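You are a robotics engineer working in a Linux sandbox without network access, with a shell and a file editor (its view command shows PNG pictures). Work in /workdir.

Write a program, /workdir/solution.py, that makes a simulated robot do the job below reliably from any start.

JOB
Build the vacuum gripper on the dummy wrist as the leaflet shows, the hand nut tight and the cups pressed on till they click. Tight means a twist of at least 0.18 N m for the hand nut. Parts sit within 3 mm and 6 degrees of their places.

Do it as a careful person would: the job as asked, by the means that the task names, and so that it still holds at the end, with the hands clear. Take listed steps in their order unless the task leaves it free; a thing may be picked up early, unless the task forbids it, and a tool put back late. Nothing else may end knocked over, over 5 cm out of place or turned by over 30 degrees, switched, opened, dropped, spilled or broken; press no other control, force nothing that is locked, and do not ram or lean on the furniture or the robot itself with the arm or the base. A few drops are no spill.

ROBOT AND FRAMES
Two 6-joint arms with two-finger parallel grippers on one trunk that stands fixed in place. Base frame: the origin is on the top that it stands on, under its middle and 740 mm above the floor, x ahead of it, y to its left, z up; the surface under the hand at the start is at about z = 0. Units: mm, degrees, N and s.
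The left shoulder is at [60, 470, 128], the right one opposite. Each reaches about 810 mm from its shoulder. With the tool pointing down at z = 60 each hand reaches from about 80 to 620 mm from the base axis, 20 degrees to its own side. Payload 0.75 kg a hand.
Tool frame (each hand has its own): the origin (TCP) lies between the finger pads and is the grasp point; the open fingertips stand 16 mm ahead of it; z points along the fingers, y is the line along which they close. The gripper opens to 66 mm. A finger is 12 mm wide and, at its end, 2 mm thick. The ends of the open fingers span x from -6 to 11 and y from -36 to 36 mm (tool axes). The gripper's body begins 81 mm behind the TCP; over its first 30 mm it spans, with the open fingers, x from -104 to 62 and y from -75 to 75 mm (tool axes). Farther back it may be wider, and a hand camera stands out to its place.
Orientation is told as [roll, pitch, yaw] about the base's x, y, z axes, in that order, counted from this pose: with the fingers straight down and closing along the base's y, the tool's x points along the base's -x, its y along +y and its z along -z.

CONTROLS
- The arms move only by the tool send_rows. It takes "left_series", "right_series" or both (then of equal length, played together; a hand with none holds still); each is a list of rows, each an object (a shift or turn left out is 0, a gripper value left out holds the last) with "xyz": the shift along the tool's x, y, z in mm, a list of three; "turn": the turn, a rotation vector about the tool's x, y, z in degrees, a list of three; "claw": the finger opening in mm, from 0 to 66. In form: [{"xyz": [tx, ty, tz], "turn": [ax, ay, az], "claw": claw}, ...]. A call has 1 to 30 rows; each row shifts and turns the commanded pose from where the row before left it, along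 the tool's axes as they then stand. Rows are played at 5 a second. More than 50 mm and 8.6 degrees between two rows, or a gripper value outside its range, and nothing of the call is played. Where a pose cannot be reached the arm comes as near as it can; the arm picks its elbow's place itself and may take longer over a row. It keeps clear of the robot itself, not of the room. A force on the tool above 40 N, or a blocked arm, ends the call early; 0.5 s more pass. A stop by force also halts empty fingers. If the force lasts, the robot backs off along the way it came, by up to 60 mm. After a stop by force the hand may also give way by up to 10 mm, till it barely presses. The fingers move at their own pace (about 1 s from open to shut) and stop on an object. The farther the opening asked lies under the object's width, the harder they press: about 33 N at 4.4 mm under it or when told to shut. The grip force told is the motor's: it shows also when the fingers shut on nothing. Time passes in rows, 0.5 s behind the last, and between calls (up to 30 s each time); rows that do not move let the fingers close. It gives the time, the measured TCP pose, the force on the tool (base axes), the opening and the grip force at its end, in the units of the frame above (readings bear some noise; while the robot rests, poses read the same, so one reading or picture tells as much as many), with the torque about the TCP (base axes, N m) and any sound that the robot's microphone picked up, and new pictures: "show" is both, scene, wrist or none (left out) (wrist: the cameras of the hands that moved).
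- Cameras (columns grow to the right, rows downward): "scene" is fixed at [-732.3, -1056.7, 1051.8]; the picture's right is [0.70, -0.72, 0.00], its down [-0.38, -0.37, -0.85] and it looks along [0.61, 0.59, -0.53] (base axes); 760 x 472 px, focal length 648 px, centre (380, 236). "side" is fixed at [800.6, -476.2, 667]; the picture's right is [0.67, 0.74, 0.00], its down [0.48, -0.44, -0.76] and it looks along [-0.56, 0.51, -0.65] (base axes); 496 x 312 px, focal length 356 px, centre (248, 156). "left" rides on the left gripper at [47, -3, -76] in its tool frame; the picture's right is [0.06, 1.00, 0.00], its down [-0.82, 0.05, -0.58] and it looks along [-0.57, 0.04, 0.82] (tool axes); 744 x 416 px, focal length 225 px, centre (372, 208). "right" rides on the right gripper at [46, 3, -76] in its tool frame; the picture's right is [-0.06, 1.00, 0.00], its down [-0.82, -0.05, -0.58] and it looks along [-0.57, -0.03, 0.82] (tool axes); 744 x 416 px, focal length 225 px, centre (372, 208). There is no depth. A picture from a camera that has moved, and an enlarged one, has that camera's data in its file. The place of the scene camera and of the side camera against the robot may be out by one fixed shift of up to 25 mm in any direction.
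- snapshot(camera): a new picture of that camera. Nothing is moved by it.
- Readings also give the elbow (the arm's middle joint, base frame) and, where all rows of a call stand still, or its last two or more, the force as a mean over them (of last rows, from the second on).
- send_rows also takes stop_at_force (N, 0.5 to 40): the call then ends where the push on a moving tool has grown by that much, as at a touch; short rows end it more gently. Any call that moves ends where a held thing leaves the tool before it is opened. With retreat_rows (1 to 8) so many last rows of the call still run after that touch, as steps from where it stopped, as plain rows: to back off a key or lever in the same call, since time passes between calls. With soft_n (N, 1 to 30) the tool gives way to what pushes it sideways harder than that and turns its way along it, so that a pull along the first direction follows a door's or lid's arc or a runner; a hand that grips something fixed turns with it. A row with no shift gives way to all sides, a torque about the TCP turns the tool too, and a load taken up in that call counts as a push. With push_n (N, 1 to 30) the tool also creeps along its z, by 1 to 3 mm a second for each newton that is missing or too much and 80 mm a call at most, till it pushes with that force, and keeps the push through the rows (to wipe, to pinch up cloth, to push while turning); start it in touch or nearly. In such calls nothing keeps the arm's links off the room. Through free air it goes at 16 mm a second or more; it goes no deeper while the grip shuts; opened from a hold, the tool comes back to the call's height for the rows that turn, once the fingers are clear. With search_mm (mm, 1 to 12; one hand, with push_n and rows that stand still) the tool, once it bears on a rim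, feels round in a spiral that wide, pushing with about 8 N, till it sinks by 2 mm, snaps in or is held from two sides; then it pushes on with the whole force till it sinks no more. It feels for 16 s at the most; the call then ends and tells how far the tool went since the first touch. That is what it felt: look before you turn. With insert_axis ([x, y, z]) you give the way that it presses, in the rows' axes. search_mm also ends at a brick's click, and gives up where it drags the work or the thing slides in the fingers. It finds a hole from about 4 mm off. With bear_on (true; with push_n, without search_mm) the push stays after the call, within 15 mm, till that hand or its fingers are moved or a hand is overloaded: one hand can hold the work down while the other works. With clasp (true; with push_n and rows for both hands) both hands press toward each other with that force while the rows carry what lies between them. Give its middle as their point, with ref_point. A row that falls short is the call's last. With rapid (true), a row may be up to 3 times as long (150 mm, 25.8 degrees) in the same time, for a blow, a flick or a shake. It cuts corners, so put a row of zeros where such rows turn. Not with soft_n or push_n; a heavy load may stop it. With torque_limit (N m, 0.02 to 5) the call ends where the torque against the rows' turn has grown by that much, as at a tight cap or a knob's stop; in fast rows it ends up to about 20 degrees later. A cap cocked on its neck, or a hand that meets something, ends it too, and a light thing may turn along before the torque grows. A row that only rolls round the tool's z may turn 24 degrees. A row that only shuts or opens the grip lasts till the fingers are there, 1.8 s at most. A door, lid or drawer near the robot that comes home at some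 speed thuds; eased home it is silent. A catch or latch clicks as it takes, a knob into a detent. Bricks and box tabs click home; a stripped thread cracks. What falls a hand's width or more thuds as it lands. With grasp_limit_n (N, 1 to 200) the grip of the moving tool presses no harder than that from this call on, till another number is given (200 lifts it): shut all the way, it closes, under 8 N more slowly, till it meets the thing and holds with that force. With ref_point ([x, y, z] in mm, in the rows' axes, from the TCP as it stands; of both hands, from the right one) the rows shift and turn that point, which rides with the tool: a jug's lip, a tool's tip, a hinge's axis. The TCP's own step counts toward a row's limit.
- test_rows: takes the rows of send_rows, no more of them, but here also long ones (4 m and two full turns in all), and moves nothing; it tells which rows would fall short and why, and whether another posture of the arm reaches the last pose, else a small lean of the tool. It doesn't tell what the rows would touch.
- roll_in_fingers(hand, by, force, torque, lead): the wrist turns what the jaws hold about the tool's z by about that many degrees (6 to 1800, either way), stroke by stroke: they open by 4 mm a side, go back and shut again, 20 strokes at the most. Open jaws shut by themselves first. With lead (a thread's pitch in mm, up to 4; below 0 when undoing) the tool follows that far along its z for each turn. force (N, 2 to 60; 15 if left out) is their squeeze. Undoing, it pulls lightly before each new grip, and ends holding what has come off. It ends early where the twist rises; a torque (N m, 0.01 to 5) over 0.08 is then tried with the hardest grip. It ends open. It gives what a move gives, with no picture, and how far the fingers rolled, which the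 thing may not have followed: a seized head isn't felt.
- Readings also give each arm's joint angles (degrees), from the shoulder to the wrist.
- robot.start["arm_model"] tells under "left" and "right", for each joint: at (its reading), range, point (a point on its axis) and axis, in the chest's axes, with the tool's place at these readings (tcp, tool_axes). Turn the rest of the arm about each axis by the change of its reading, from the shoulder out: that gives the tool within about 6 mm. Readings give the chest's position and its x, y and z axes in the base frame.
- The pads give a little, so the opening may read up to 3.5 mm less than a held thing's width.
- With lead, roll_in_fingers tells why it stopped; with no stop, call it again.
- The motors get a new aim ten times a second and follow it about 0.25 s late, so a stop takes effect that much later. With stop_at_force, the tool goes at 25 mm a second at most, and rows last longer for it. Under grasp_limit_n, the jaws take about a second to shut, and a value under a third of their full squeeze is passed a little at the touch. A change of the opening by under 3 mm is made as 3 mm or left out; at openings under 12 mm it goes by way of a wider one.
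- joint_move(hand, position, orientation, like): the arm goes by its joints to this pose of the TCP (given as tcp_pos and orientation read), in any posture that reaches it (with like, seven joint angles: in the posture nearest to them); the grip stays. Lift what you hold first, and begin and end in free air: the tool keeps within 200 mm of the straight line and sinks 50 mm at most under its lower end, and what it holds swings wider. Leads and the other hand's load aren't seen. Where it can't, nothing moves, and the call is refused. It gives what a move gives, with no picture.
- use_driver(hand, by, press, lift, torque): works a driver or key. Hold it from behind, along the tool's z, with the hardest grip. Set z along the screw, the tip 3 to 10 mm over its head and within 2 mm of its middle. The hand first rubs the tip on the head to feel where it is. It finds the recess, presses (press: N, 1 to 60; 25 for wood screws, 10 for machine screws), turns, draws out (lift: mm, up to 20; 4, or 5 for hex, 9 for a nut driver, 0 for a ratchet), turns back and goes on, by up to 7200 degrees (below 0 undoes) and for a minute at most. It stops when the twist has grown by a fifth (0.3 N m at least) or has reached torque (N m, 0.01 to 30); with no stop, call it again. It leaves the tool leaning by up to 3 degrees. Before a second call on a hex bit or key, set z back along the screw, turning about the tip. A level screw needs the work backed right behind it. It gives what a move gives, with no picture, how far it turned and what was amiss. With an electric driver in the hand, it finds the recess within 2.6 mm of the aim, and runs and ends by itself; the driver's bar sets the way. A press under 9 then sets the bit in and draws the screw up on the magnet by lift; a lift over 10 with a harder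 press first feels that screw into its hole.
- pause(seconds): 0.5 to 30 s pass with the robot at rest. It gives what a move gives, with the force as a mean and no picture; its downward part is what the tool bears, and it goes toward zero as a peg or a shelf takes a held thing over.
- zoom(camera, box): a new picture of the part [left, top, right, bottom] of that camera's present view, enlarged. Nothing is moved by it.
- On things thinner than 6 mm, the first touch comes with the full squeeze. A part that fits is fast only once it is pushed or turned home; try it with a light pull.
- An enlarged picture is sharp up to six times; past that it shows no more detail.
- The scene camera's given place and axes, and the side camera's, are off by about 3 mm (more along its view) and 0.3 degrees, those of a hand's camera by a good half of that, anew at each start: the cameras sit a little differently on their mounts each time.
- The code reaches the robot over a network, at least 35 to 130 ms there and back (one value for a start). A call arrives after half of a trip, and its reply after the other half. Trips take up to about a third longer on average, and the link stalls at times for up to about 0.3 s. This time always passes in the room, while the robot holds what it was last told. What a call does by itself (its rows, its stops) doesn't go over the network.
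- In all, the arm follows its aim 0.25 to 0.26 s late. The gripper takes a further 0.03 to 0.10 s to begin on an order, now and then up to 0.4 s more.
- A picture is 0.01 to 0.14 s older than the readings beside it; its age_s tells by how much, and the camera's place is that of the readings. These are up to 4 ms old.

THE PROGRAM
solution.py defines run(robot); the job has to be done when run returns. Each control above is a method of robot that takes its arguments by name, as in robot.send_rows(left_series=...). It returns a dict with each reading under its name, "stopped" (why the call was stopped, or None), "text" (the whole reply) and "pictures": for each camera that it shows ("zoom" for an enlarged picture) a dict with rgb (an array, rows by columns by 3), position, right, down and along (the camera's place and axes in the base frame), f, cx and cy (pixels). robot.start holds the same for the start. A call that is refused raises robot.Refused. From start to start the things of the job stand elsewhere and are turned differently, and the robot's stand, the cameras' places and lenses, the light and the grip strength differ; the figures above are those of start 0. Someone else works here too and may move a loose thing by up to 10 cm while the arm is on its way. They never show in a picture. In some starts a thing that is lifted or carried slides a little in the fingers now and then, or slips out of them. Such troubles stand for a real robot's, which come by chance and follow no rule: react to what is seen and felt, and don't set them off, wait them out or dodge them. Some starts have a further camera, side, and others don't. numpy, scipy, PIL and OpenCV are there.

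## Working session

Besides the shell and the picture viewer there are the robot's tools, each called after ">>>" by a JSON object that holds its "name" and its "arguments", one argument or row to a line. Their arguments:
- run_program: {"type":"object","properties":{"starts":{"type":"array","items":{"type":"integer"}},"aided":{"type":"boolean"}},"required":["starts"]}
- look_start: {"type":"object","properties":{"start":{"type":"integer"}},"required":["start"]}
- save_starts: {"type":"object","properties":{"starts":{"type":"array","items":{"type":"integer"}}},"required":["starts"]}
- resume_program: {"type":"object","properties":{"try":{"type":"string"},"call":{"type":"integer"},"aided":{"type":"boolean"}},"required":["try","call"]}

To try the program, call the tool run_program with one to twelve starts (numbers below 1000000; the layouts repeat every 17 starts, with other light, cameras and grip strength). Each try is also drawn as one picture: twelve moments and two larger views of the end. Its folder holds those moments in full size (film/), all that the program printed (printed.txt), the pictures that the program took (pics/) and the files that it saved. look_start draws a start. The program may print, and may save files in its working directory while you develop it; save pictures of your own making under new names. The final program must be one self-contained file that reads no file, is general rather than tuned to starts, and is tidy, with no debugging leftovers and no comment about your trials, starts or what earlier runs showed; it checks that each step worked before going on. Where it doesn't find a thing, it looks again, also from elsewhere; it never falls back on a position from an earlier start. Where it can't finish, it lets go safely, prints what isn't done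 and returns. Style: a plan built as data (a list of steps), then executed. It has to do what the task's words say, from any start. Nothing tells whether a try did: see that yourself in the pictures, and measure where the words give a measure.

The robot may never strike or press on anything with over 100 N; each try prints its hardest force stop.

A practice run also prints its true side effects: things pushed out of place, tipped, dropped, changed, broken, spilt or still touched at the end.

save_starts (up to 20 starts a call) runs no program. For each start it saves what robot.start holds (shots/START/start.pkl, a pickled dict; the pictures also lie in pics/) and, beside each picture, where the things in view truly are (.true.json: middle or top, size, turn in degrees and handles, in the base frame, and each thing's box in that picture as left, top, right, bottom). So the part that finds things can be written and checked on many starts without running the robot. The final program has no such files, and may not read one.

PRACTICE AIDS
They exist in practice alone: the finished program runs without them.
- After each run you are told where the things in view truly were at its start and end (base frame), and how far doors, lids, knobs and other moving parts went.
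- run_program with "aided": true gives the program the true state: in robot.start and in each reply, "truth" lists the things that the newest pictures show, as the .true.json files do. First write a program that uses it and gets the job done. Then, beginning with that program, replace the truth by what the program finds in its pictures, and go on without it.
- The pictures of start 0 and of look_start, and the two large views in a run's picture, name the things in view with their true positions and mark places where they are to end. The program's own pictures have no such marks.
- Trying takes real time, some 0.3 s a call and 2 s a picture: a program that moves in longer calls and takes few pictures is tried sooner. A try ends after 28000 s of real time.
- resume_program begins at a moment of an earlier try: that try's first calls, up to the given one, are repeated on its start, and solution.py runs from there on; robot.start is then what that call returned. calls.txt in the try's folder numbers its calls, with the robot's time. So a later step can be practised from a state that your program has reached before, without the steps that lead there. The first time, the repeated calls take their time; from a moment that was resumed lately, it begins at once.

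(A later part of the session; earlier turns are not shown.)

>>> {"name": "run_program", "arguments": {
  "starts": [309,310,311,312,313,314,315,316,317,318,319,320]
}}

```text
start 309: the program ran to its end; ended at 911 s after 561 calls; force stops 0; side effects: none; picture: runs/069_start309/film.png
truly, at the start (base frame, mm): wrist adapter middle [387.0, 24.0, 8.0], turned 160.0 degrees; vacuum manifold middle [141.0, 168.0, 11.0], turned 80.0 degrees; cup stem middle [297.0, -461.0, 26.0], turned -101.0 degrees; cup stem middle [191.0, -202.0, 26.0], turned 11.0 degrees; cup stem middle [420.0, -171.0, 26.0], turned 93.0 degrees; cup stem middle [349.0, -169.0, 26.0], turned -92.0 degrees; clamp strip middle [302.0, 194.0, 18.0], turned -88.0 degrees; hand nut middle [251.0, 36.0, 9.0], turned 105.0 degrees; suction cup middle [229.0, -123.0, 12.0], turned -41.0 degrees; suction cup middle [218.0, -365.0, 12.0], turned 155.0 degrees; suction cup middle [456.0, -321.0, 12.0], turned -141.0 degrees; suction cup middle [332.0, -538.0, 12.0], turned -116.0 degrees; strip rest middle [302.0, 194.0, 7.0], turned -88.0 degrees; leaflet middle [597.0, 15.0, 133.0], turned -95.0 degrees; stem holder middle [355.0, -305.0, 9.0], turned -90.0 degrees
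truly, at the end (base frame, mm): wrist adapter middle [305.0, -70.0, 50.0], turned 90.0 degrees; vacuum manifold middle [305.0, -70.0, 69.0], turned 90.0 degrees; cup stem middle [304.0, 17.0, 93.0], turned -45.0 degrees; cup stem middle [305.0, -117.0, 93.0], turned 15.0 degrees; cup stem middle [304.0, -23.0, 93.0], turned 105.0 degrees; cup stem middle [305.0, -157.0, 93.0], turned -14.0 degrees; clamp strip middle [304.0, -70.0, 88.0], turned -89.0 degrees; hand nut middle [305.0, -70.0, 101.0], turned -162.0 degrees; suction cup middle [305.0, -157.0, 122.0], turned -100.0 degrees; suction cup middle [305.0, -117.0, 122.0], turned 156.0 degrees; suction cup middle [304.0, -23.0, 122.0], turned -66.0 degrees; suction cup middle [304.0, 17.0, 122.0], turned -41.0 degrees; stem holder middle [355.0, -305.0, 9.0], turned -90.0 degrees; strip rest middle [302.0, 194.0, 7.0], turned -88.0 degrees
[561] The vacuum gripper is built.

start 310: the program ran to its end; ended at 743 s after 500 calls; force stops 0; side effects: none; picture: runs/069_start310/film.png
truly, at the start (base frame, mm): wrist adapter middle [109.0, 48.0, 8.0], turned 179.0 degrees; vacuum manifold middle [383.0, 265.0, 11.0], turned 95.0 degrees; cup stem middle [224.0, -199.0, 26.0], turned 7.0 degrees; cup stem middle [459.0, -268.0, 26.0], turned 17.0 degrees; cup stem middle [439.0, -318.0, 26.0], turned 139.0 degrees; cup stem middle [411.0, -101.0, 26.0], turned -28.0 degrees; clamp strip middle [271.0, 303.0, 18.0], turned -85.0 degrees; hand nut middle [414.0, 36.0, 9.0], turned -141.0 degrees; suction cup middle [104.0, -305.0, 12.0], turned -174.0 degrees; suction cup middle [103.0, -236.0, 12.0], turned -108.0 degrees; suction cup middle [286.0, -431.0, 12.0], turned 2.0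 degrees; suction cup middle [228.0, -430.0, 12.0], turned 158.0 degrees; stem holder middle [355.0, -305.0, 9.0], turned -90.0 degrees; strip rest middle [271.0, 303.0, 7.0], turned -85.0 degrees; leaflet middle [605.0, -41.0, 133.0], turned -88.0 degrees
truly, at the end (base frame, mm): wrist adapter middle [305.0, -70.0, 50.0], turned -90.0 degrees; vacuum manifold middle [305.0, -70.0, 69.0], turned -89.0 degrees; cup stem middle [305.0, -117.0, 93.0], turned 16.0 degrees; cup stem middle [306.0, -157.0, 93.0], turned 18.0 degrees; cup stem middle [304.0, -23.0, 93.0], turned -166.0 degrees; cup stem middle [303.0, 17.0, 93.0], turned -15.0 degrees; clamp strip middle [304.0, -71.0, 88.0], turned 91.0 degrees; hand nut middle [305.0, -70.0, 101.0], turned -103.0 degrees; suction cup middle [306.0, -157.0, 122.0], turned 172.0 degrees; suction cup middle [304.0, -23.0, 122.0], turned -91.0 degrees; suction cup middle [303.0, 17.0, 122.0], turned 50.0 degrees; suction cup middle [305.0, -117.0, 122.0], turned 174.0 degrees; strip rest middle [271.0, 303.0, 7.0], turned -86.0 degrees; stem holder middle [355.0, -305.0, 9.0], turned -90.0 degrees
[500] The vacuum gripper is built.

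start 311: the program ran to its end; ended at 822 s after 545 calls; force stops 0; side effects: none; picture: runs/069_start311/film.png
truly, at the start (base frame, mm): wrist adapter middle [281.0, 91.0, 8.0], turned -130.0 degrees; vacuum manifold middle [415.0, 215.0, 11.0], turned -173.0 degrees; cup stem middle [364.0, -239.0, 26.0], turned 131.0 degrees; cup stem middle [373.0, -173.0, 26.0], turned -24.0 degrees; cup stem middle [217.0, -397.0, 26.0], turned -146.0 degrees; cup stem middle [242.0, -236.0, 26.0], turned -59.0 degrees; clamp strip middle [215.0, 268.0, 18.0], turned -78.0 degrees; hand nut middle [278.0, -177.0, 9.0], turned 131.0 degrees; suction cup middle [378.0, 1.0, 12.0], turned -52.0 degrees; suction cup middle [396.0, -374.0, 12.0], turned -140.0 degrees; suction cup middle [85.0, -214.0, 12.0], turned 32.0 degrees; suction cup middle [384.0, -113.0, 12.0], turned 74.0 degrees; stem holder middle [305.0, -305.0, 9.0], turned -90.0 degrees; leaflet middle [564.0, -157.0, 133.0], turned -86.0 degrees; strip rest middle [215.0, 268.0, 7.0], turned -78.0 degrees
truly, at the end (base frame, mm): wrist adapter middle [255.0, -70.0, 50.0], turned 90.0 degrees; vacuum manifold middle [255.0, -70.0, 69.0], turned -90.0 degrees; cup stem middle [255.0, -22.0, 93.0], turned 165.0 degrees; cup stem middle [255.0, 18.0, 93.0], turned -15.0 degrees; cup stem middle [255.0, -156.0, 93.0], turned -135.0 degrees; cup stem middle [255.0, -116.0, 93.0], turned -45.0 degrees; clamp strip middle [254.0, -69.0, 88.0], turned -90.0 degrees; hand nut middle [255.0, -70.0, 101.0], turned -101.0 degrees; suction cup middle [255.0, -156.0, 122.0], turned -21.0 degrees; suction cup middle [255.0, -116.0, 122.0], turned -94.0 degrees; suction cup middle [255.0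, -22.0, 122.0], turned 48.0 degrees; suction cup middle [255.0, 18.0, 122.0], turned 89.0 degrees; stem holder middle [305.0, -305.0, 9.0], turned -90.0 degrees; strip rest middle [215.0, 268.0, 7.0], turned -78.0 degrees; leaflet middle [564.0, -157.0, 133.0], turned -86.0 degrees
[545] The vacuum gripper is built.

start 312: the program ran to its end; ended at 707 s after 493 calls; force stops 0; side effects: none; picture: runs/069_start312/film.png
truly, at the start (base frame, mm): wrist adapter middle [393.0, -172.0, 8.0], turned -69.0 degrees; vacuum manifold middle [322.0, 44.0, 11.0], turned -74.0 degrees; cup stem middle [95.0, -229.0, 26.0], turned 163.0 degrees; cup stem middle [155.0, -176.0, 26.0], turned -22.0 degrees; cup stem middle [229.0, -483.0, 26.0], turned 57.0 degrees; cup stem middle [226.0, -411.0, 26.0], turned 157.0 degrees; clamp strip middle [203.0, 238.0, 18.0], turned -80.0 degrees; hand nut middle [94.0, 210.0, 9.0], turned 48.0 degrees; suction cup middle [391.0, -292.0, 12.0], turned 90.0 degrees; suction cup middle [228.0, -363.0, 12.0], turned -5.0 degrees; suction cup middle [113.0, -107.0, 12.0], turned -12.0 degrees; suction cup middle [221.0, -226.0, 12.0], turned 144.0 degrees; stem holder middle [305.0, -355.0, 9.0], turned -90.0 degrees; strip rest middle [203.0, 238.0, 7.0], turned -80.0 degrees; leaflet middle [572.0, -163.0, 133.0], turned -96.0 degrees
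truly, at the end (base frame, mm): wrist adapter middle [255.0, -120.0, 50.0], turned -90.0 degrees; vacuum manifold middle [255.0, -120.0, 69.0], turned -89.0 degrees; cup stem middle [255.0, -73.0, 93.0], turned 166.0 degrees; cup stem middle [255.0, -33.0, 93.0], turned -44.0 degrees; cup stem middle [256.0, -207.0, 93.0], turned 76.0 degrees; cup stem middle [256.0, -167.0, 93.0], turned -134.0 degrees; clamp strip middle [256.0, -121.0, 88.0], turned 91.0 degrees; hand nut middle [255.0, -120.0, 101.0], turned 146.0 degrees; suction cup middle [256.0, -207.0, 122.0], turned 136.0 degrees; suction cup middle [255.0, -33.0, 122.0], turned 27.0 degrees; suction cup middle [255.0, -73.0, 122.0], turned 3.0 degrees; suction cup middle [256.0, -167.0, 122.0], turned 146.0 degrees; stem holder middle [305.0, -355.0, 9.0], turned -90.0 degrees; strip rest middle [203.0, 238.0, 7.0], turned -80.0 degrees; leaflet middle [572.0, -163.0, 133.0], turned -96.0 degrees
[493] The vacuum gripper is built.

start 313: the program ran to its end; ended at 770 s after 526 calls; force stops 0; side effects: none; picture: runs/069_start313/film.png
truly, at the start (base frame, mm): wrist adapter middle [145.0, 56.0, 8.0], turned -27.0 degrees; vacuum manifold middle [434.0, 299.0, 11.0], turned -44.0 degrees; cup stem middle [342.0, -5.0, 26.0], turned 90.0 degrees; cup stem middle [147.0, -58.0, 26.0], turned -47.0 degrees; cup stem middle [113.0, -340.0, 26.0], turned -161.0 degrees; cup stem middle [85.0, -91.0, 26.0], turned 75.0 degrees; clamp strip middle [208.0, 279.0, 18.0], turned -79.0 degrees; hand nut middle [235.0, 137.0, 9.0], turned -102.0 degrees; suction cup middle [399.0, -20.0, 12.0], turned -152.0 degrees; suction cup middle [382.0, -226.0, 12.0], turned -109.0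 degrees; suction cup middle [399.0, -398.0, 12.0], turned -22.0 degrees; suction cup middle [219.0, -287.0, 12.0], turned 117.0 degrees; strip rest middle [208.0, 279.0, 7.0], turned -79.0 degrees; leaflet middle [561.0, -49.0, 133.0], turned -97.0 degrees; stem holder middle [305.0, -305.0, 9.0], turned -90.0 degrees
truly, at the end (base frame, mm): wrist adapter middle [255.0, -70.0, 50.0], turned 90.0 degrees; vacuum manifold middle [255.0, -70.0, 69.0], turned -89.0 degrees; cup stem middle [254.0, 17.0, 93.0], turned 105.0 degrees; cup stem middle [254.0, -23.0, 93.0], turned -74.0 degrees; cup stem middle [256.0, -157.0, 93.0], turned -147.0 degrees; cup stem middle [256.0, -117.0, 93.0], turned 45.0 degrees; clamp strip middle [255.0, -70.0, 88.0], turned 91.0 degrees; hand nut middle [255.0, -70.0, 101.0], turned -49.0 degrees; suction cup middle [256.0, -157.0, 122.0], turned -106.0 degrees; suction cup middle [256.0, -117.0, 122.0], turned -94.0 degrees; suction cup middle [254.0, -23.0, 122.0], turned 55.0 degrees; suction cup middle [254.0, 17.0, 122.0], turned 134.0 degrees; stem holder middle [305.0, -305.0, 9.0], turned -90.0 degrees; strip rest middle [208.0, 279.0, 7.0], turned -79.0 degrees
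[77] fit the adapter: the move was stopped: stopped in row 1 (right hand): the held thing left the tool; the commanded pose is now the measured one
[526] The vacuum gripper is built.

start 314: the program ran to its end; ended at 885 s after 579 calls; force stops 0; side effects: none; picture: runs/069_start314/film.png
truly, at the start (base frame, mm): wrist adapter middle [393.0, 96.0, 8.0], turned 96.0 degrees; vacuum manifold middle [442.0, 294.0, 11.0], turned -97.0 degrees; cup stem middle [318.0, 137.0, 26.0], turned 136.0 degrees; cup stem middle [295.0, -259.0, 26.0], turned -90.0 degrees; cup stem middle [469.0, 24.0, 26.0], turned -24.0 degrees; cup stem middle [199.0, -106.0, 26.0], turned 62.0 degrees; clamp strip middle [139.0, 240.0, 18.0], turned -65.0 degrees; hand nut middle [356.0, -96.0, 9.0], turned -99.0 degrees; suction cup middle [202.0, -318.0, 12.0], turned -87.0 degrees; suction cup middle [331.0, -425.0, 12.0], turned -117.0 degrees; suction cup middle [198.0, -448.0, 12.0], turned -34.0 degrees; suction cup middle [286.0, -123.0, 12.0], turned -103.0 degrees; stem holder middle [355.0, -255.0, 9.0], turned -90.0 degrees; strip rest middle [139.0, 240.0, 7.0], turned -65.0 degrees; leaflet middle [622.0, -37.0, 133.0], turned -82.0 degrees
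truly, at the end (base frame, mm): wrist adapter middle [305.0, -20.0, 50.0], turned 90.0 degrees; vacuum manifold middle [305.0, -20.0, 69.0], turned -90.0 degrees; cup stem middle [304.0, 68.0, 93.0], turned 106.0 degrees; cup stem middle [304.0, 28.0, 93.0], turned -75.0 degrees; cup stem middle [305.0, -106.0, 93.0], turned -19.0 degrees; cup stem middle [304.0, -66.0, 93.0], turned 47.0 degrees; clamp strip middle [304.0, -19.0, 88.0], turned -89.0 degrees; hand nut middle [305.0, -20.0, 101.0], turned -142.0 degrees; suction cup middle [304.0, 68.0, 122.0], turned -41.0 degrees; suction cup middle [304.0, 28.0, 122.0], turned 140.0 degrees; suction cup middle [305.0, -106.0, 122.0], turned 43.0 degrees; suction cup middle [304.0, -66.0, 122.0], turned -115.0 degrees; stem holder middle [355.0, -255.0, 9.0], turned -90.0 degrees; strip rest middle [139.0, 240.0, 7.0], turned -65.0 degrees
[328] fit the hand nut: the hand nut is no longer where it was
[579] The vacuum gripper is built.

start 315: the program ran to its end; ended at 753 s after 493 calls; force stops 0; side effects: none; picture: runs/069_start315/film.png
truly, at the start (base frame, mm): wrist adapter middle [102.0, 24.0, 8.0], turned -162.0 degrees; vacuum manifold middle [323.0, 257.0, 11.0], turned -100.0 degrees; cup stem middle [283.0, -78.0, 26.0], turned -34.0 degrees; cup stem middle [368.0, -298.0, 26.0], turned -45.0 degrees; cup stem middle [166.0, 124.0, 26.0], turned 25.0 degrees; cup stem middle [125.0, -264.0, 26.0], turned -23.0 degrees; clamp strip middle [164.0, 263.0, 18.0], turned -56.0 degrees; hand nut middle [369.0, 95.0, 9.0], turned 14.0 degrees; suction cup middle [220.0, -208.0, 12.0], turned -27.0 degrees; suction cup middle [361.0, 27.0, 12.0], turned -103.0 degrees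; suction cup middle [391.0, -37.0, 12.0], turned -145.0 degrees; suction cup middle [386.0, -386.0, 12.0], turned -65.0 degrees; stem holder middle [305.0, -205.0, 9.0], turned -90.0 degrees; strip rest middle [164.0, 263.0, 7.0], turned -56.0 degrees; leaflet middle [580.0, 29.0, 133.0], turned -103.0 degrees
truly, at the end (base frame, mm): wrist adapter middle [255.0, 30.0, 50.0], turned 90.0 degrees; vacuum manifold middle [255.0, 30.0, 69.0], turned -91.0 degrees; cup stem middle [255.0, 77.0, 93.0], turned -10.0 degrees; cup stem middle [255.0, -16.0, 93.0], turned -16.0 degrees; cup stem middle [256.0, 117.0, 93.0], turned 49.0 degrees; cup stem middle [254.0, -56.0, 93.0], turned -45.0 degrees; clamp strip middle [254.0, 31.0, 88.0], turned -91.0 degrees; hand nut middle [255.0, 30.0, 101.0], turned 121.0 degrees; suction cup middle [255.0, 77.0, 122.0], turned -27.0 degrees; suction cup middle [256.0, 117.0, 122.0], turned -132.0 degrees; suction cup middle [254.0, -56.0, 122.0], turned -114.0 degrees; suction cup middle [255.0, -16.0, 122.0], turned -19.0 degrees; strip rest middle [164.0, 264.0, 7.0], turned -56.0 degrees; stem holder middle [305.0, -205.0, 9.0], turned -90.0 degrees
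[493] The vacuum gripper is built.

start 316: the program ran to its end; ended at 798 s after 536 calls; force stops 0; side effects: none; picture: runs/069_start316/film.png
truly, at the start (base frame, mm): wrist adapter middle [72.0, 321.0, 8.0], turned -12.0 degrees; vacuum manifold middle [361.0, 285.0, 11.0], turned -91.0 degrees; cup stem middle [224.0, 123.0, 26.0], turned -7.0 degrees; cup stem middle [254.0, -124.0, 26.0], turned 72.0 degrees; cup stem middle [389.0, -336.0, 26.0], turned -28.0 degrees; cup stem middle [62.0, -315.0, 26.0], turned -175.0 degrees; clamp strip middle [258.0, 307.0, 18.0], turned -89.0 degrees; hand nut middle [186.0, -40.0, 9.0], turned -109.0 degrees; suction cup middle [275.0, 104.0, 12.0], turned 10.0 degrees; suction cup middle [389.0, -224.0, 12.0], turned -56.0 degrees; suction cup middle [185.0, -215.0, 12.0], turned -130.0 degrees; suction cup middle [179.0, -441.0, 12.0], turned -36.0 degrees; strip rest middle [258.0, 307.0, 7.0], turned -89.0 degrees; leaflet middle [554.0, 17.0, 133.0], turned -85.0 degrees; stem holder middle [305.0, -255.0, 9.0], turned -90.0 degrees
truly, at the end (base frame, mm): wrist adapter middle [255.0, -20.0, 50.0], turned -90.0 degrees; vacuum manifold middle [255.0, -20.0, 69.0], turned -90.0 degrees; cup stem middle [255.0, 68.0, 93.0], turned -15.0 degrees; cup stem middle [255.0, 27.0, 93.0], turned 85.0 degrees; cup stem middle [255.0, -66.0, 93.0], turned 15.0 degrees; cup stem middle [256.0, -106.0, 93.0], turned 161.0 degrees; clamp strip middle [254.0, -20.0, 88.0], turned -90.0 degrees; hand nut middle [255.0, -20.0, 101.0], turned 63.0 degrees; suction cup middle [255.0, 68.0, 122.0], turned -7.0 degrees; suction cup middle [255.0, 27.0, 122.0], turned -11.0 degrees; suction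 cup middle [255.0, -66.0, 122.0], turned -159.0 degrees; suction cup middle [256.0, -106.0, 122.0], turned 11.0 degrees; strip rest middle [258.0, 307.0, 7.0], turned -89.0 degrees; stem holder middle [305.0, -255.0, 9.0], turned -90.0 degrees
[536] The vacuum gripper is built.

start 317: the program ran to its end; ended at 794 s after 529 calls; force stops 0; side effects: none; picture: runs/069_start317/film.png
truly, at the start (base frame, mm): wrist adapter middle [126.0, 141.0, 8.0], turned 12.0 degrees; vacuum manifold middle [335.0, 162.0, 11.0], turned -108.0 degrees; cup stem middle [187.0, -220.0, 26.0], turned -34.0 degrees; cup stem middle [195.0, -319.0, 26.0], turned 16.0 degrees; cup stem middle [214.0, 28.0, 26.0], turned -12.0 degrees; cup stem middle [247.0, -517.0, 26.0], turned -80.0 degrees; clamp strip middle [174.0, 288.0, 18.0], turned -66.0 degrees; hand nut middle [354.0, -50.0, 9.0], turned -28.0 degrees; suction cup middle [146.0, -99.0, 12.0], turned 100.0 degrees; suction cup middle [378.0, -134.0, 12.0], turned -60.0 degrees; suction cup middle [292.0, -178.0, 12.0], turned 60.0 degrees; suction cup middle [182.0, -424.0, 12.0], turned -75.0 degrees; stem holder middle [305.0, -305.0, 9.0], turned -90.0 degrees; leaflet middle [576.0, -119.0, 133.0], turned -93.0 degrees; strip rest middle [174.0, 288.0, 7.0], turned -66.0 degrees
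truly, at the end (base frame, mm): wrist adapter middle [255.0, -70.0, 50.0], turned 90.0 degrees; vacuum manifold middle [255.0, -70.0, 69.0], turned 90.0 degrees; cup stem middle [255.0, -23.0, 93.0], turned -42.0 degrees; cup stem middle [255.0, -117.0, 93.0], turned 30.0 degrees; cup stem middle [255.0, 17.0, 93.0], turned 12.0 degrees; cup stem middle [255.0, -157.0, 93.0], turned -5.0 degrees; clamp strip middle [256.0, -71.0, 88.0], turned -90.0 degrees; hand nut middle [255.0, -70.0, 101.0], turned 98.0 degrees; suction cup middle [255.0, -117.0, 122.0], turned 71.0 degrees; suction cup middle [255.0, 17.0, 122.0], turned -26.0 degrees; suction cup middle [255.0, -23.0, 122.0], turned 103.0 degrees; suction cup middle [255.0, -157.0, 122.0], turned 0.0 degrees; stem holder middle [305.0, -305.0, 9.0], turned -90.0 degrees; strip rest middle [173.0, 288.0, 7.0], turned -66.0 degrees
[318] fit the hand nut: the hand nut is no longer where it was
[481] fit the cup at -87 mm: the arm fell short of a pose
[529] The vacuum gripper is built.

start 318: the program ran to its end; ended at 984 s after 646 calls; force stops 0; side effects: none; picture: runs/069_start318/film.png
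truly, at the start (base frame, mm): wrist adapter middle [404.0, 80.0, 8.0], turned 115.0 degrees; vacuum manifold middle [382.0, 307.0, 11.0], turned 58.0 degrees; cup stem middle [387.0, -152.0, 26.0], turned -136.0 degrees; cup stem middle [513.0, -276.0, 26.0], turned -54.0 degrees; cup stem middle [90.0, -151.0, 26.0], turned -172.0 degrees; cup stem middle [411.0, -90.0, 26.0], turned -36.0 degrees; clamp strip middle [265.0, 315.0, 18.0], turned -90.0 degrees; hand nut middle [136.0, 193.0, 9.0], turned -120.0 degrees; suction cup middle [208.0, -68.0, 12.0], turned 176.0 degrees; suction cup middle [292.0, 80.0, 12.0], turned 138.0 degrees; suction cup middle [446.0, -278.0, 12.0], turned -32.0 degrees; suction cup middle [236.0, -357.0, 12.0], turned 70.0 degrees; strip rest middle [265.0, 315.0, 7.0], turned -90.0 degrees; leaflet middle [584.0, 2.0, 133.0], turned -86.0 degrees; stem holder middle [355.0, -255.0, 9.0], turned -90.0 degrees
truly, at the end (base frame, mm): wrist adapter middle [305.0, -20.0, 50.0], turned 90.0 degrees; vacuum manifold middle [305.0, -20.0, 69.0], turned -89.0 degrees; cup stem middle [305.0, 27.0, 93.0], turned -112.0 degrees; cup stem middle [306.0, -107.0, 93.0], turned -105.0 degrees; cup stem middle [304.0, 67.0, 93.0], turned -134.0 degrees; cup stem middle [306.0, -67.0, 93.0], turned -11.0 degrees; clamp strip middle [306.0, -20.0, 88.0], turned -89.0 degrees; hand nut middle [305.0, -20.0, 101.0], turned 19.0 degrees; suction cup middle [305.0, 27.0, 122.0], turned -94.0 degrees; suction cup middle [304.0, 67.0, 122.0], turned -148.0 degrees; suction cup middle [306.0, -107.0, 122.0], turned 145.0 degrees; suction cup middle [306.0, -67.0, 122.0], turned 102.0 degrees; strip rest middle [265.0, 315.0, 7.0], turned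 -90.0 degrees; stem holder middle [355.0, -255.0, 9.0], turned -90.0 degrees
[339] fit the clamp strip: the clamp strip is no longer where it was
[378] fit the clamp strip: the clamp strip cannot be reached
[597] fit the cup at -87 mm: the cup is no longer where it was
[646] The vacuum gripper is built.

start 319: the program ran to its end; ended at 801 s after 537 calls; force stops 0; side effects: none; picture: runs/069_start319/film.png
truly, at the start (base frame, mm): wrist adapter middle [193.0, 11.0, 8.0], turned 166.0 degrees; vacuum manifold middle [463.0, 232.0, 11.0], turned 14.0 degrees; cup stem middle [245.0, -151.0, 26.0], turned -168.0 degrees; cup stem middle [374.0, -181.0, 26.0], turned 166.0 degrees; cup stem middle [319.0, -181.0, 26.0], turned -111.0 degrees; cup stem middle [168.0, -81.0, 26.0], turned 173.0 degrees; clamp strip middle [219.0, 194.0, 18.0], turned -117.0 degrees; hand nut middle [502.0, 320.0, 9.0], turned 128.0 degrees; suction cup middle [523.0, -356.0, 12.0], turned -111.0 degrees; suction cup middle [193.0, -262.0, 12.0], turned 26.0 degrees; suction cup middle [289.0, -395.0, 12.0], turned 52.0 degrees; suction cup middle [156.0, -207.0, 12.0], turned 57.0 degrees; strip rest middle [219.0, 194.0, 7.0], turned -117.0 degrees; stem holder middle [355.0, -305.0, 9.0], turned -90.0 degrees; leaflet middle [609.0, -89.0, 133.0], turned -75.0 degrees
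truly, at the end (base frame, mm): wrist adapter middle [305.0, -70.0, 50.0], turned -90.0 degrees; vacuum manifold middle [305.0, -70.0, 69.0], turned -90.0 degrees; cup stem middle [305.0, -157.0, 93.0], turned 74.0 degrees; cup stem middle [305.0, -117.0, 93.0], turned 174.0 degrees; cup stem middle [305.0, -23.0, 93.0], turned -102.0 degrees; cup stem middle [305.0, 17.0, 93.0], turned -162.0 degrees; clamp strip middle [305.0, -71.0, 88.0], turned 90.0 degrees; hand nut middle [305.0, -70.0, 101.0], turned 170.0 degrees; suction cup middle [305.0, -157.0, 122.0], turned -22.0 degrees; suction cup middle [305.0, 17.0, 122.0], turned 26.0 degrees; suction cup middle [305.0, -23.0, 122.0], turned 126.0 degrees; suction cup middle [305.0, -117.0, 122.0], turned 41.0 degrees; stem holder middle [355.0, -305.0, 9.0], turned -90.0 degrees; strip rest middle [219.0, 194.0, 7.0], turned -117.0 degrees
[537] The vacuum gripper is built.

start 320: the program ran to its end; ended at 1011 s after 611 calls; force stops 0; side effects: none; picture: runs/069_start320/film.png
truly, at the start (base frame, mm): wrist adapter middle [287.0, -211.0, 8.0], turned -141.0 degrees; vacuum manifold middle [285.0, 127.0, 11.0], turned 111.0 degrees; cup stem middle [339.0, -47.0, 26.0], turned 110.0 degrees; cup stem middle [335.0, -326.0, 26.0], turned 32.0 degrees; cup stem middle [130.0, -363.0, 26.0], turned -156.0 degrees; cup stem middle [182.0, -278.0, 26.0], turned -89.0 degrees; clamp strip middle [136.0, 206.0, 18.0], turned -100.0 degrees; hand nut middle [13.0, -207.0, 9.0], turned -162.0 degrees; suction cup middle [187.0, 11.0, 12.0], turned -108.0 degrees; suction cup middle [285.0, -57.0, 12.0], turned -73.0 degrees; suction cup middle [91.0, -190.0, 12.0], turned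 -104.0 degrees; suction cup middle [83.0, -131.0, 12.0], turned -118.0 degrees; stem holder middle [255.0, -355.0, 9.0], turned -90.0 degrees; leaflet middle [518.0, -188.0, 133.0], turned -103.0 degrees; strip rest middle [136.0, 206.0, 7.0], turned -100.0 degrees
truly, at the end (base frame, mm): wrist adapter middle [205.0, -120.0, 50.0], turned 90.0 degrees; vacuum manifold middle [205.0, -120.0, 69.0], turned -89.0 degrees; cup stem middle [204.0, -33.0, 93.0], turned 136.0 degrees; cup stem middle [205.0, -167.0, 93.0], turned 44.0 degrees; cup stem middle [206.0, -207.0, 93.0], turned -127.0 degrees; cup stem middle [205.0, -73.0, 93.0], turned -73.0 degrees; clamp strip middle [205.0, -121.0, 88.0], turned 90.0 degrees; hand nut middle [205.0, -120.0, 101.0], turned -72.0 degrees; suction cup middle [204.0, -33.0, 122.0], turned -94.0 degrees; suction cup middle [205.0, -73.0, 122.0], turned -12.0 degrees; suction cup middle [205.0, -167.0, 122.0], turned 20.0 degrees; suction cup middle [206.0, -207.0, 122.0], turned 2.0 degrees; stem holder middle [255.0, -355.0, 9.0], turned -90.0 degrees; strip rest middle [137.0, 206.0, 7.0], turned -99.0 degrees; leaflet middle [518.0, -188.0, 133.0], turned -103.0 degrees
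[97] fit the adapter: the move was stopped: stopped in row 7 (right hand): the held thing left the tool; the commanded pose is now the measured one
[151] fit the manifold: the move was stopped: stopped in row 5 (left hand): the held thing left the tool; the commanded pose is now the measured one
[426] fit the cup at +87 mm: the cup is no longer where it was
[473] fit the cup at +47 mm: the cup is no longer where it was
[611] The vacuum gripper is built.
```

```bash
cd /workdir; ls; cat dev/build.sh; ls runs 2>/dev/null | tail -5; ls -d */ | head -30
```

```text
__pycache__
dev
dev_bak_e53
dev_bak_e57
dev_bak_e60
dev_bak_e65
pics
runs
shots
solution.py
start0
#!/bin/bash
# usage: build.sh [extra files]  -> solution.py
cd /workdir; cat dev/p[0-9]_*.py "$@" > solution.py; python3 -m py_compile solution.py && wc -l solution.py
069_start316
069_start317
069_start318
069_start319
069_start320
__pycache__/
dev/
dev_bak_e53/
dev_bak_e57/
dev_bak_e60/
dev_bak_e65/
pics/
runs/
shots/
start0/
```

```bash
cd /workdir; ls runs/069_start318; cat runs/069_start318/printed.txt; echo ------; cat runs/069_start317/printed.txt
```

```text
calls.txt
film
film.png
follows.pkl
log.txt
pics
printed.txt
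solution.py
state_adapter.pkl
state_clamp_strip.pkl
state_clear_the_hands.pkl
state_clear_the_site.pkl
state_cup+47.pkl
state_cup+87.pkl
state_cup-47.pkl
state_cup-87.pkl
state_find_the_dummy_wrist.pkl
state_find_the_leaflet.pkl
state_find_the_parts.pkl
state_hand_nut.pkl
state_manifold.pkl
state_stem+47.pkl
state_stem+87.pkl
state_stem-47.pkl
state_stem-87.pkl
state_tighten_the_hand_nut.pkl
views.pkl
[339] fit the clamp strip: the clamp strip is no longer where it was
[378] fit the clamp strip: the clamp strip cannot be reached
[597] fit the cup at -87 mm: the cup is no longer where it was
[646] The vacuum gripper is built.
------
[318] fit the hand nut: the hand nut is no longer where it was
[481] fit the cup at -87 mm: the arm fell short of a pose
[529] The vacuum gripper is built.
```

```bash
cd /workdir; dev/build.sh; awk 'length>120' solution.py | wc -l; sed -n 1,420p solution.py
```

```text
1958 solution.py
0
"""Build the vacuum gripper on the dummy wrist: adapter, manifold, four stems, clamp strip, hand nut, four cups.

The parts are found by fitting their shapes to the pictures of the hands' cameras. The dummy wrist and what is
already on it serve as a landmark, from which the errors of the arms' readings are learnt. Each part is looked at
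before it is taken, in the fingers, and after it is let go. The steps are listed in PLAN, at the end of the file.
"""
import collections
import functools
import itertools
import math

import cv2
import numpy as np
from scipy.spatial import ConvexHull, cKDTree
from scipy.spatial.transform import Rotation

# ---------------------------------------------------------------- poses (4 x 4, mm)

UP = np.array([0.0, 0.0, 1.0])
TOOL_DOWN = np.diag([-1.0, 1.0, -1.0])


def unit(v):
    return np.asarray(v, float) / max(np.linalg.norm(v), 1e-12)


def pose(rot=None, at=(0, 0, 0)):
    T = np.eye(4)
    if rot is not None:
        T[:3, :3] = rot
    T[:3, 3] = at
    return T


def shift(x=0.0, y=0.0, z=0.0):
    return pose(None, (x, y, z))


def rotation(vector_deg):
    return cv2.Rodrigues(np.radians(np.asarray(vector_deg, float)))[0]


def turn(x=0.0, y=0.0, z=0.0):
    return pose(rotation((x, y, z)))


def rotvec(rot):
    return Rotation.from_matrix(rot[:3, :3]).as_rotvec(degrees=True)


def inv(T):
    return pose(T[:3, :3].T, -T[:3, :3].T @ T[:3, 3])


def apply(T, points):
    return np.asarray(points, float) @ T[:3, :3].T + T[:3, 3]


def standing(x, y, yaw=0.0, z=0.0):
    return shift(x, y, z) @ turn(z=yaw)


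def yaw_of(T):
    return math.degrees(math.atan2(T[1, 0], T[0, 0]))


def angle_between(a, b):
    return math.degrees(math.atan2(np.linalg.norm(np.cross(a, b)), np.dot(a, b)))


def swing(a, b):
    """The smallest rotation that takes direction a to direction b."""
    axis = np.cross(a, b)
    if np.linalg.norm(axis) < 1e-9:
        axis = np.cross(a, (1, 0, 0) if abs(unit(a)[0]) < 0.9 else (0, 1, 0))
    return rotation(unit(axis) * angle_between(a, b))


def wrap(deg, period=360.0):
    return (deg + period / 2) % period - period / 2


def blend(A, B, s):
    rot = A[:3, :3] @ rotation(s * rotvec(A[:3, :3].T @ B[:3, :3]))
    return pose(rot, (1 - s) * A[:3, 3] + s * B[:3, 3])


def twist(T):
    """A small motion as three shifts and three turns."""
    return np.r_[T[:3, 3], rotvec(T)]


def slopes(function, x, step=0.01):
    """The derivatives of a vector function at x, a column for each input."""
    here = function(x)
    return np.array([function(x + step * e) - here for e in np.eye(len(x))]).T / step


def apart(A, B):
    """Distance (mm) and angle (degrees) between two poses."""
    return (float(np.linalg.norm(A[:3, 3] - B[:3, 3])),
            float(np.linalg.norm(rotvec(A[:3, :3].T @ B[:3, :3]))))


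# ---------------------------------------------------------------- arm kinematics

SHOULDER = {"left": np.array([60.0, 470.0, 128.0]), "right": np.array([60.0, -470.0, 128.0])}
UPPER_ARM, ELBOW_BEND, FOREARM, TOOL_LENGTH = 305.85, 11.22, 300.0, 199.8
JOINT_RANGE = np.array([[-170, 170], [-100, 66], [24, 172], [-170, 170], [8, 122], [-170, 170]], float)


def rot_y(deg):
    c, s = math.cos(math.radians(deg)), math.sin(math.radians(deg))
    return np.array([[c, 0, s], [0, 1, 0], [-s, 0, c]])


def rot_z(deg):
    c, s = math.cos(math.radians(deg)), math.sin(math.radians(deg))
    return np.array([[c, -s, 0], [s, c, 0], [0, 0, 1]])


def links(side, q):
    """Elbow, wrist centre and tool pose at the joint angles q."""
    waist = rot_z(q[0])
    elbow = SHOULDER[side] + waist @ rot_y(q[1] + ELBOW_BEND)[:, 2] * UPPER_ARM
    fore = waist @ rot_y(q[1] + q[2])
    wrist = elbow + fore[:, 2] * FOREARM
    rot = fore @ rot_z(q[3]) @ rot_y(q[4]) @ rot_z(q[5])
    return elbow, wrist, pose(rot, wrist + rot[:, 2] * TOOL_LENGTH)


def forward(side, q):
    return links(side, q)[2]


def inverse(side, T):
    """Joint angles (elbow up, wrist bent forward) for a tool pose, or None."""
    x, y, z = T[:3, 3] - T[:3, 2] * TOOL_LENGTH - SHOULDER[side]
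    out = math.hypot(x, y)
    cosine = (out * out + z * z - UPPER_ARM ** 2 - FOREARM ** 2) / (2 * UPPER_ARM * FOREARM)
    if abs(cosine) >= 1:
        return None
    bend = math.acos(cosine)
    lean = math.atan2(out, z) - math.atan2(FOREARM * math.sin(bend), UPPER_ARM + FOREARM * cosine)
    q = [math.degrees(math.atan2(y, x)), math.degrees(lean) - ELBOW_BEND, math.degrees(bend) + ELBOW_BEND]
    W = (rot_z(q[0]) @ rot_y(q[1] + q[2])).T @ T[:3, :3]
    wrist = [math.atan2(W[1, 2], W[0, 2]), math.acos(min(1.0, max(-1.0, W[2, 2]))), math.atan2(W[2, 1], -W[2, 0])]
    return np.array(q + [math.degrees(a) for a in wrist])


def posture(side, T, slack=0.0):
    """Joint angles for a tool pose, if they keep clear of the joints' ends and of a straight arm."""
    q = inverse(side, T)
    if q is None or (q < JOINT_RANGE[:, 0] + slack).any() or (q > JOINT_RANGE[:, 1] - slack).any():
        return None
    return q


# ---------------------------------------------------------------- shapes

class Shape:
    """A part as boxes and upright cone sections, with the edges that a camera sees on it."""

    def __init__(self, middle=0.0, step=2.0, coarse=1.0):
        self.middle, self.step, self.coarse = middle, step, coarse
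        self.boxes, self.cones, self.hulls, self.lines, self.rings, self.limbs = [], [], [], [], [], []

    def box(self, length, width, z0, z1, x=0.0, y=0.0, edges=True, foot=True):
        lo, hi = np.array([x - length / 2, y - width / 2, z0]), np.array([x + length / 2, y + width / 2, z1])
        self.boxes.append((lo, hi))
        corners = [np.where(k, hi, lo) for k in itertools.product((0, 1), repeat=3)]
        for a, b in itertools.combinations(corners, 2):
            if edges and np.count_nonzero(a != b) == 1 and (foot or max(a[2], b[2]) > z0):
                self.lines.append((a, b))
        return self

    def cone(self, z0, z1, r0, r1=None, x=0.0, y=0.0, rims=(1, 1), limbs=True):
        r1 = r0 if r1 is None else r1
        self.cones.append((x, y, z0, z1, r0, r1))
        if limbs:
            self.limbs.append(self.cones[-1])
        self.rings += [(x, y, z, r) for z, r, on in ((z0, r0, rims[0]), (z1, r1, rims[1])) if on]
        return self

    def ring(self, z, r, x=0.0, y=0.0):
        self.rings.append((x, y, z, r))
        return self

    def hull(self, corners):
        self.hulls.append(np.unique(ConvexHull(corners).equations.round(6), axis=0))
        return self

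    def add(self, other, x=0.0, z=0.0):
        self.boxes += [(lo + (x, 0, z), hi + (x, 0, z)) for lo, hi in other.boxes]
        self.lines += [(a + (x, 0, z), b + (x, 0, z)) for a, b in other.lines]
        self.rings += [tuple(np.add(ring, (x, 0, z, 0))) for ring in other.rings]
        self.cones += [tuple(np.add(cone, (x, 0, z, z, 0, 0))) for cone in other.cones]
        self.limbs += [tuple(np.add(cone, (x, 0, z, z, 0, 0))) for cone in other.limbs]
        return self

    def cloud(self):
        """Points all over the surface."""
        gap, points = 2.5 * self.step + 1, []
        for lo, hi in self.boxes:
            ticks = [np.linspace(a, b, math.ceil((b - a) / gap) + 1) for a, b in zip(lo, hi)]
            grid = np.stack(np.meshgrid(*ticks), -1).reshape(-1, 3)
            points.append(grid[((grid == lo) | (grid == hi)).any(1)])
        for x, y, z0, z1, r0, r1 in self.cones:
            a = np.linspace(0, 2 * math.pi, max(8, round(2 * math.pi * max(r0, r1) / gap)), endpoint=False)
            for s in np.linspace(0, 1, math.ceil((z1 - z0) / gap) + 1):
                r = r0 + s * (r1 - r0)
                points.append(np.c_[x + r * np.cos(a), y + r * np.sin(a), np.full(len(a), z0 + s * (z1 - z0))])
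        return np.vstack(points)

    def distance(self, points):
        """About how far the nearest of the points is from the shape; negative inside."""
        gaps = [np.maximum(lo - points, points - hi).max(1) for lo, hi in self.boxes]
        gaps += [(points @ planes[:, :3].T + planes[:, 3]).max(1) for planes in self.hulls]
        for x, y, z0, z1, r0, r1 in self.cones:
            beside = np.hypot(points[:, 0] - x, points[:, 1] - y) - max(r0, r1)
            gaps.append(np.maximum(beside, np.maximum(z0 - points[:, 2], points[:, 2] - z1)))
        return float(np.min(gaps, initial=1000.0))

    def outline(self, eye, step):
        """Points on the edges and limbs as seen from eye, and the edges' directions there."""
        lines = list(self.lines)
        for x, y, z0, z1, r0, r1 in self.limbs:
            slope = (r1 - r0) / (z1 - z0)
            cosine = (r0 + slope * (eye[2] - z0)) / max(math.hypot(eye[0] - x, eye[1] - y), 1e-6)
            for side in (-1, 1) if abs(cosine) < 1 else ():
                a = math.atan2(eye[1] - y, eye[0] - x) + side * math.acos(cosine)
                lines.append(tuple(np.array([x + r * math.cos(a), y + r * math.sin(a), z])
                                   for z, r in ((z0, r0), (z1, r1))))
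        points, tangents = [], []
        for a, b in lines:
            n = min(max(1, round(math.dist(a, b) / step)), 70)
            points.append(a + (b - a) * ((np.arange(n) + 0.5) / n)[:, None])
            tangents.append(np.tile(unit(b - a), (n, 1)))
        for x, y, z, r in self.rings:
            n = max(10, round(2 * math.pi * r / step))
            a = (np.arange(n) + 0.5) * 2 * math.pi / n
            points.append(np.c_[x + r * np.cos(a), y + r * np.sin(a), np.full(n, z)])
            tangents.append(np.c_[-np.sin(a), np.cos(a), np.zeros(n)])
        return np.vstack(points), np.vstack(tangents)

    def hides(self, points, eye, grow=-0.12):
        """Whether the line of sight from eye to each point passes through the shape."""
        ray = eye - points
        ray = np.where(np.abs(ray) < 1e-9, 1e-9, ray)
        hit = np.zeros(len(points), bool)
        for lo, hi in self.boxes:
            a, b = (lo - grow - points) / ray, (hi + grow - points) / ray
            hit |= np.maximum(np.minimum(a, b).max(1), 0) < np.minimum(np.maximum(a, b).min(1), 1)
        for planes in self.hulls:
            rate = ray @ planes[:, :3].T + 1e-12
            t = (grow - points @ planes[:, :3].T - planes[:, 3]) / rate
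            hit |= np.where(rate < 0, t, 0).max(1, initial=0) < np.where(rate > 0, t, 1).min(1, initial=1)
        for x, y, z0, z1, r0, r1 in self.cones:
            a, b = (z0 - grow - points[:, 2]) / ray[:, 2], (z1 + grow - points[:, 2]) / ray[:, 2]
            t0, t1 = np.maximum(np.minimum(a, b), 0), np.minimum(np.maximum(a, b), 1)
            slope = (r1 - r0) / (z1 - z0)
            dx, dy = points[:, 0] - x, points[:, 1] - y
            r, dr = r0 + grow * math.hypot(1, slope) + slope * (points[:, 2] - z0), slope * ray[:, 2]
            A = ray[:, 0] ** 2 + ray[:, 1] ** 2 - dr ** 2
            B = dx * ray[:, 0] + dy * ray[:, 1] - r * dr
            C = dx ** 2 + dy ** 2 - r ** 2
            vertex = np.clip(-B / np.where(np.abs(A) < 1e-9, 1e-9, A), t0, np.maximum(t0, t1))
            hit |= (t0 < t1) & (np.min([(A * t + 2 * B) * t + C for t in (t0, t1, vertex)], axis=0) < 0)
        return hit


class Squashed:
    """A soft shape, scaled along its own axes."""

    def __init__(self, shape, scale):
        self.shape, self.scale = shape, np.asarray(scale, float)
        self.middle, self.step, self.coarse, self.lines = shape.middle, shape.step, shape.coarse, shape.lines

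    def outline(self, eye, step):
        return tuple(a * self.scale for a in self.shape.outline(eye / self.scale, step))

    def hides(self, points, eye, grow=-0.12):
        return self.shape.hides(points / self.scale, eye / self.scale, grow)


# ---------------------------------------------------------------- pictures

class View:
    """A picture with its camera; T is the camera's pose as the robot reads it."""

    def __init__(self, picture):
        self.rgb = np.ascontiguousarray(picture["rgb"], np.uint8)
        self.h, self.w = self.rgb.shape[:2]
        self.f, self.centre = picture["f"], np.array([picture["cx"], picture["cy"]]) - 0.5
        u, _, vt = np.linalg.svd(np.array([picture[k] for k in ("right", "down", "along")], float).T)
        self.T = pose(u @ vt, picture["position"])
        self.smooth = cv2.GaussianBlur(self.rgb.astype(np.float32), (0, 0), 0.8)
        r, g, b = np.moveaxis(np.log(self.smooth + 30.0), 2, 0)
        self.tone = np.dstack([(r + g + b) / 3, 1.3 * (r - g), 1.3 * (g - b)])
        steep = np.linalg.norm(np.gradient(self.tone, axis=1), axis=2)
        self.noise = cv2.medianBlur(np.clip(2000 * steep, 0, 255).astype(np.uint8), 21).astype(np.float32) / 2000

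    def project(self, points):
        """Pixels of points given in the camera's frame."""
        return self.centre + self.f * points[..., :2] / np.maximum(points[..., 2:], 1.0)

    def rays(self, pixels):
        flat = (np.asarray(pixels, float) - self.centre) / self.f
        return np.concatenate([flat, np.ones(flat.shape[:-1] + (1,))], axis=-1)

    def inside(self, pixels, margin=2):
        return ((pixels >= margin) & (pixels <= (self.w - 1 - margin, self.h - 1 - margin))).all(-1)

    def sample(self, image, pixels):
        grid = pixels.astype(np.float32)
        return cv2.remap(image, grid[..., 0], grid[..., 1], cv2.INTER_LINEAR, borderMode=cv2.BORDER_REPLICATE)

    def nearest_edges(self, pixels, normals, reach):
        """Offset along each normal to the likeliest edge within reach, and that edge's contrast."""
        step = max(0.7, reach / 14)
        s = np.arange(-math.ceil(reach / step) - 2, math.ceil(reach / step) + 3) * step
        across = pixels[:, None] + s[None, :, None] * normals[:, None]
        along = (normals[:, ::-1] * (1, -1))[:, None] * 1.5
        rises = []
        for image in (self.tone, self.smooth):
            profile = sum(self.sample(image, across + k * along) for k in (-1, 0, 1)) / 3
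            rises.append(np.linalg.norm(profile[:, 2:] - profile[:, :-2], axis=2) / (2 * step))
        contrast, s = rises[0][:, 1:-1], s[2:-2]
        before, here, after = rises[1][:, :-2], rises[1][:, 1:-1], rises[1][:, 2:]
        merit = np.where((here >= before) & (here > after), np.minimum(contrast, 0.05 + 0.3 * contrast), 0)
        pick = np.arange(len(pixels)), (merit * np.exp(-(s / reach) ** 2 * 1.2)).argmax(1)
        a, b, c = before[pick], here[pick], after[pick]
        fine = np.clip(0.5 * (a - c) / np.minimum(a - 2 * b + c, -1e-9), -0.5, 0.5)
        real = (merit[pick] > 0) & (contrast[pick] > 1.6 * self.sample(self.noise, pixels[None])[0] / max(step, 1.0))
        return s[pick[1]] + fine * step, np.where(real, contrast[pick], 0)


# ---------------------------------------------------------------- fitting shapes to pictures

def seen_edges(view, shape, X, others, step):
    """A shape's visible edge points in the base frame, with their pixels and normals in the picture."""
    eye = view.T[:3, 3]
    own_eye = apply(inv(X), eye)
    local, tangents = shape.outline(own_eye, step)
    points = apply(X, local)
    to_camera = inv(view.T)
    near = apply(to_camera, points)
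    keep = (near[:, 2] > 15) & view.inside(view.project(near), 3)
    keep[keep] = ~shape.hides(local[keep], own_eye)
    for other, Y in others:
        back = inv(Y)
        keep[keep] = ~other.hides(apply(back, points[keep]), apply(back, eye), 0.5)
    pixels = view.project(near[keep])
    ahead = view.project(near[keep] + 0.1 * tangents[keep] @ (to_camera @ X)[:3, :3].T) - pixels
    normals = ahead[:, ::-1] * (-1, 1) / np.maximum(np.linalg.norm(ahead, axis=1, keepdims=True), 1e-9)
    return points[keep], pixels, normals


def edge_equations(view, shape, X, others, frame, reach):
    """For each edge point: how its pixel moves with the pose (in frame), its offset (mm) and contrast."""
    points, pixels, normals = seen_edges(view, shape, X, others, shape.step)
    if len(points) == 0:
        return np.zeros((0, 6)), np.zeros(0), np.zeros(0)
    near = apply(inv(view.T), points)
    scale = view.f / np.median(near[:, 2])
    offset, contrast = view.nearest_edges(pixels, normals, max(reach * scale, 2.0))
    by_near = np.c_[normals, -(normals * near[:, :2]).sum(1) / near[:, 2]] * (view.f / near[:, 2:] / scale)
    by_shift = by_near @ (view.T[:3, :3].T @ frame[:3, :3])
    by_turn = np.cross(apply(inv(frame), points), by_shift) * (math.pi / 180)
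    return np.c_[by_shift, by_turn], offset / scale, contrast


class Fit:
    """A fitted pose, the share of its edge points that lie on edges of the picture, and its uncertainty."""

    def __init__(self, X, support=0.0, count=0, covariance=None):
        self.X, self.support, self.count, self.covariance = X, support, count, covariance
        self.score = support * count / (count + 15)


def refine(view, shape, X, spread, others=(), level=False, reaches=(4, 3, 2, 1.4, 1, 0.7, 0.5)):
    """Move the shape till its edges lie on the picture's edges.

    spread: how far it may be from X (3 x mm, 3 x degrees), along its own axes or, with level, the base's.
    """
    prior, frame = X, X @ shift(z=shape.middle)
    if level:
        frame = shift(*frame[:3, 3])
    stiffness = np.diag(1.0 / np.square(np.asarray(spread, float)))
    grain = np.linalg.norm(X[:3, 3] - view.T[:3, 3]) / view.f
    for reach in np.multiply(reaches, max(shape.coarse, 1.0)):
        J, offset, contrast = edge_equations(view, shape, X, others, frame, reach)
        if len(offset) < 10:
            return Fit(X)
        so_far = twist(inv(frame) @ X @ inv(prior) @ frame)
        trust = np.clip((contrast - 0.006) / 0.03, 0, 1) * min(1.0, 60 / len(offset))
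        change = np.zeros(6)
        for width in np.maximum(reach * np.array([1, 0.6, 0.35, 0.25, 0.2]), 0.6 * grain):
            weight = trust / (1 + ((offset - J @ change) / width) ** 2) ** 2 / width ** 2
            normal = J.T @ (J * weight[:, None]) + stiffness
            change = np.linalg.solve(normal, J.T @ (weight * offset) - stiffness @ so_far)
        X = frame @ pose(rotation(change[3:]), change[:3]) @ inv(frame) @ X
    on_edge = (np.abs(offset - J @ change) < max(0.3, 1.0 * grain)) & (contrast > 0.008)
    return Fit(X, float(on_edge.mean()), len(offset), np.linalg.inv(normal))


def align(view, shape, guesses, reach, others=(), keep=3):
    """Slide each guessed pose over the picture by up to reach (mm); the best matches, best first."""
    eye = view.T[:3, 3]
    depth = max(apply(inv(view.T), apply(guesses[0], (0, 0, shape.middle)))[2], 40.0)
    shrink = min(1.0, depth / view.f / shape.coarse)
    tone = cv2.resize(view.tone, None, fx=shrink, fy=shrink, interpolation=cv2.INTER_AREA)
    gx, gy = cv2.Sobel(tone, cv2.CV_32F, 1, 0, scale=0.125), cv2.Sobel(tone, cv2.CV_32F, 0, 1, scale=0.125)
    xx, xy, yy = (gx * gx).sum(2), (gx * gy).sum(2), (gy * gy).sum(2)
    size = np.sqrt(xx + yy) + 1e-6
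    R = max(1, math.ceil(reach * view.f * shrink / depth))
    maps = []
    for a in np.arange(12) * math.pi / 12:
        agree = ((xx - yy) * math.cos(2 * a) + 2 * xy * math.sin(2 * a)) / size ** 2
```

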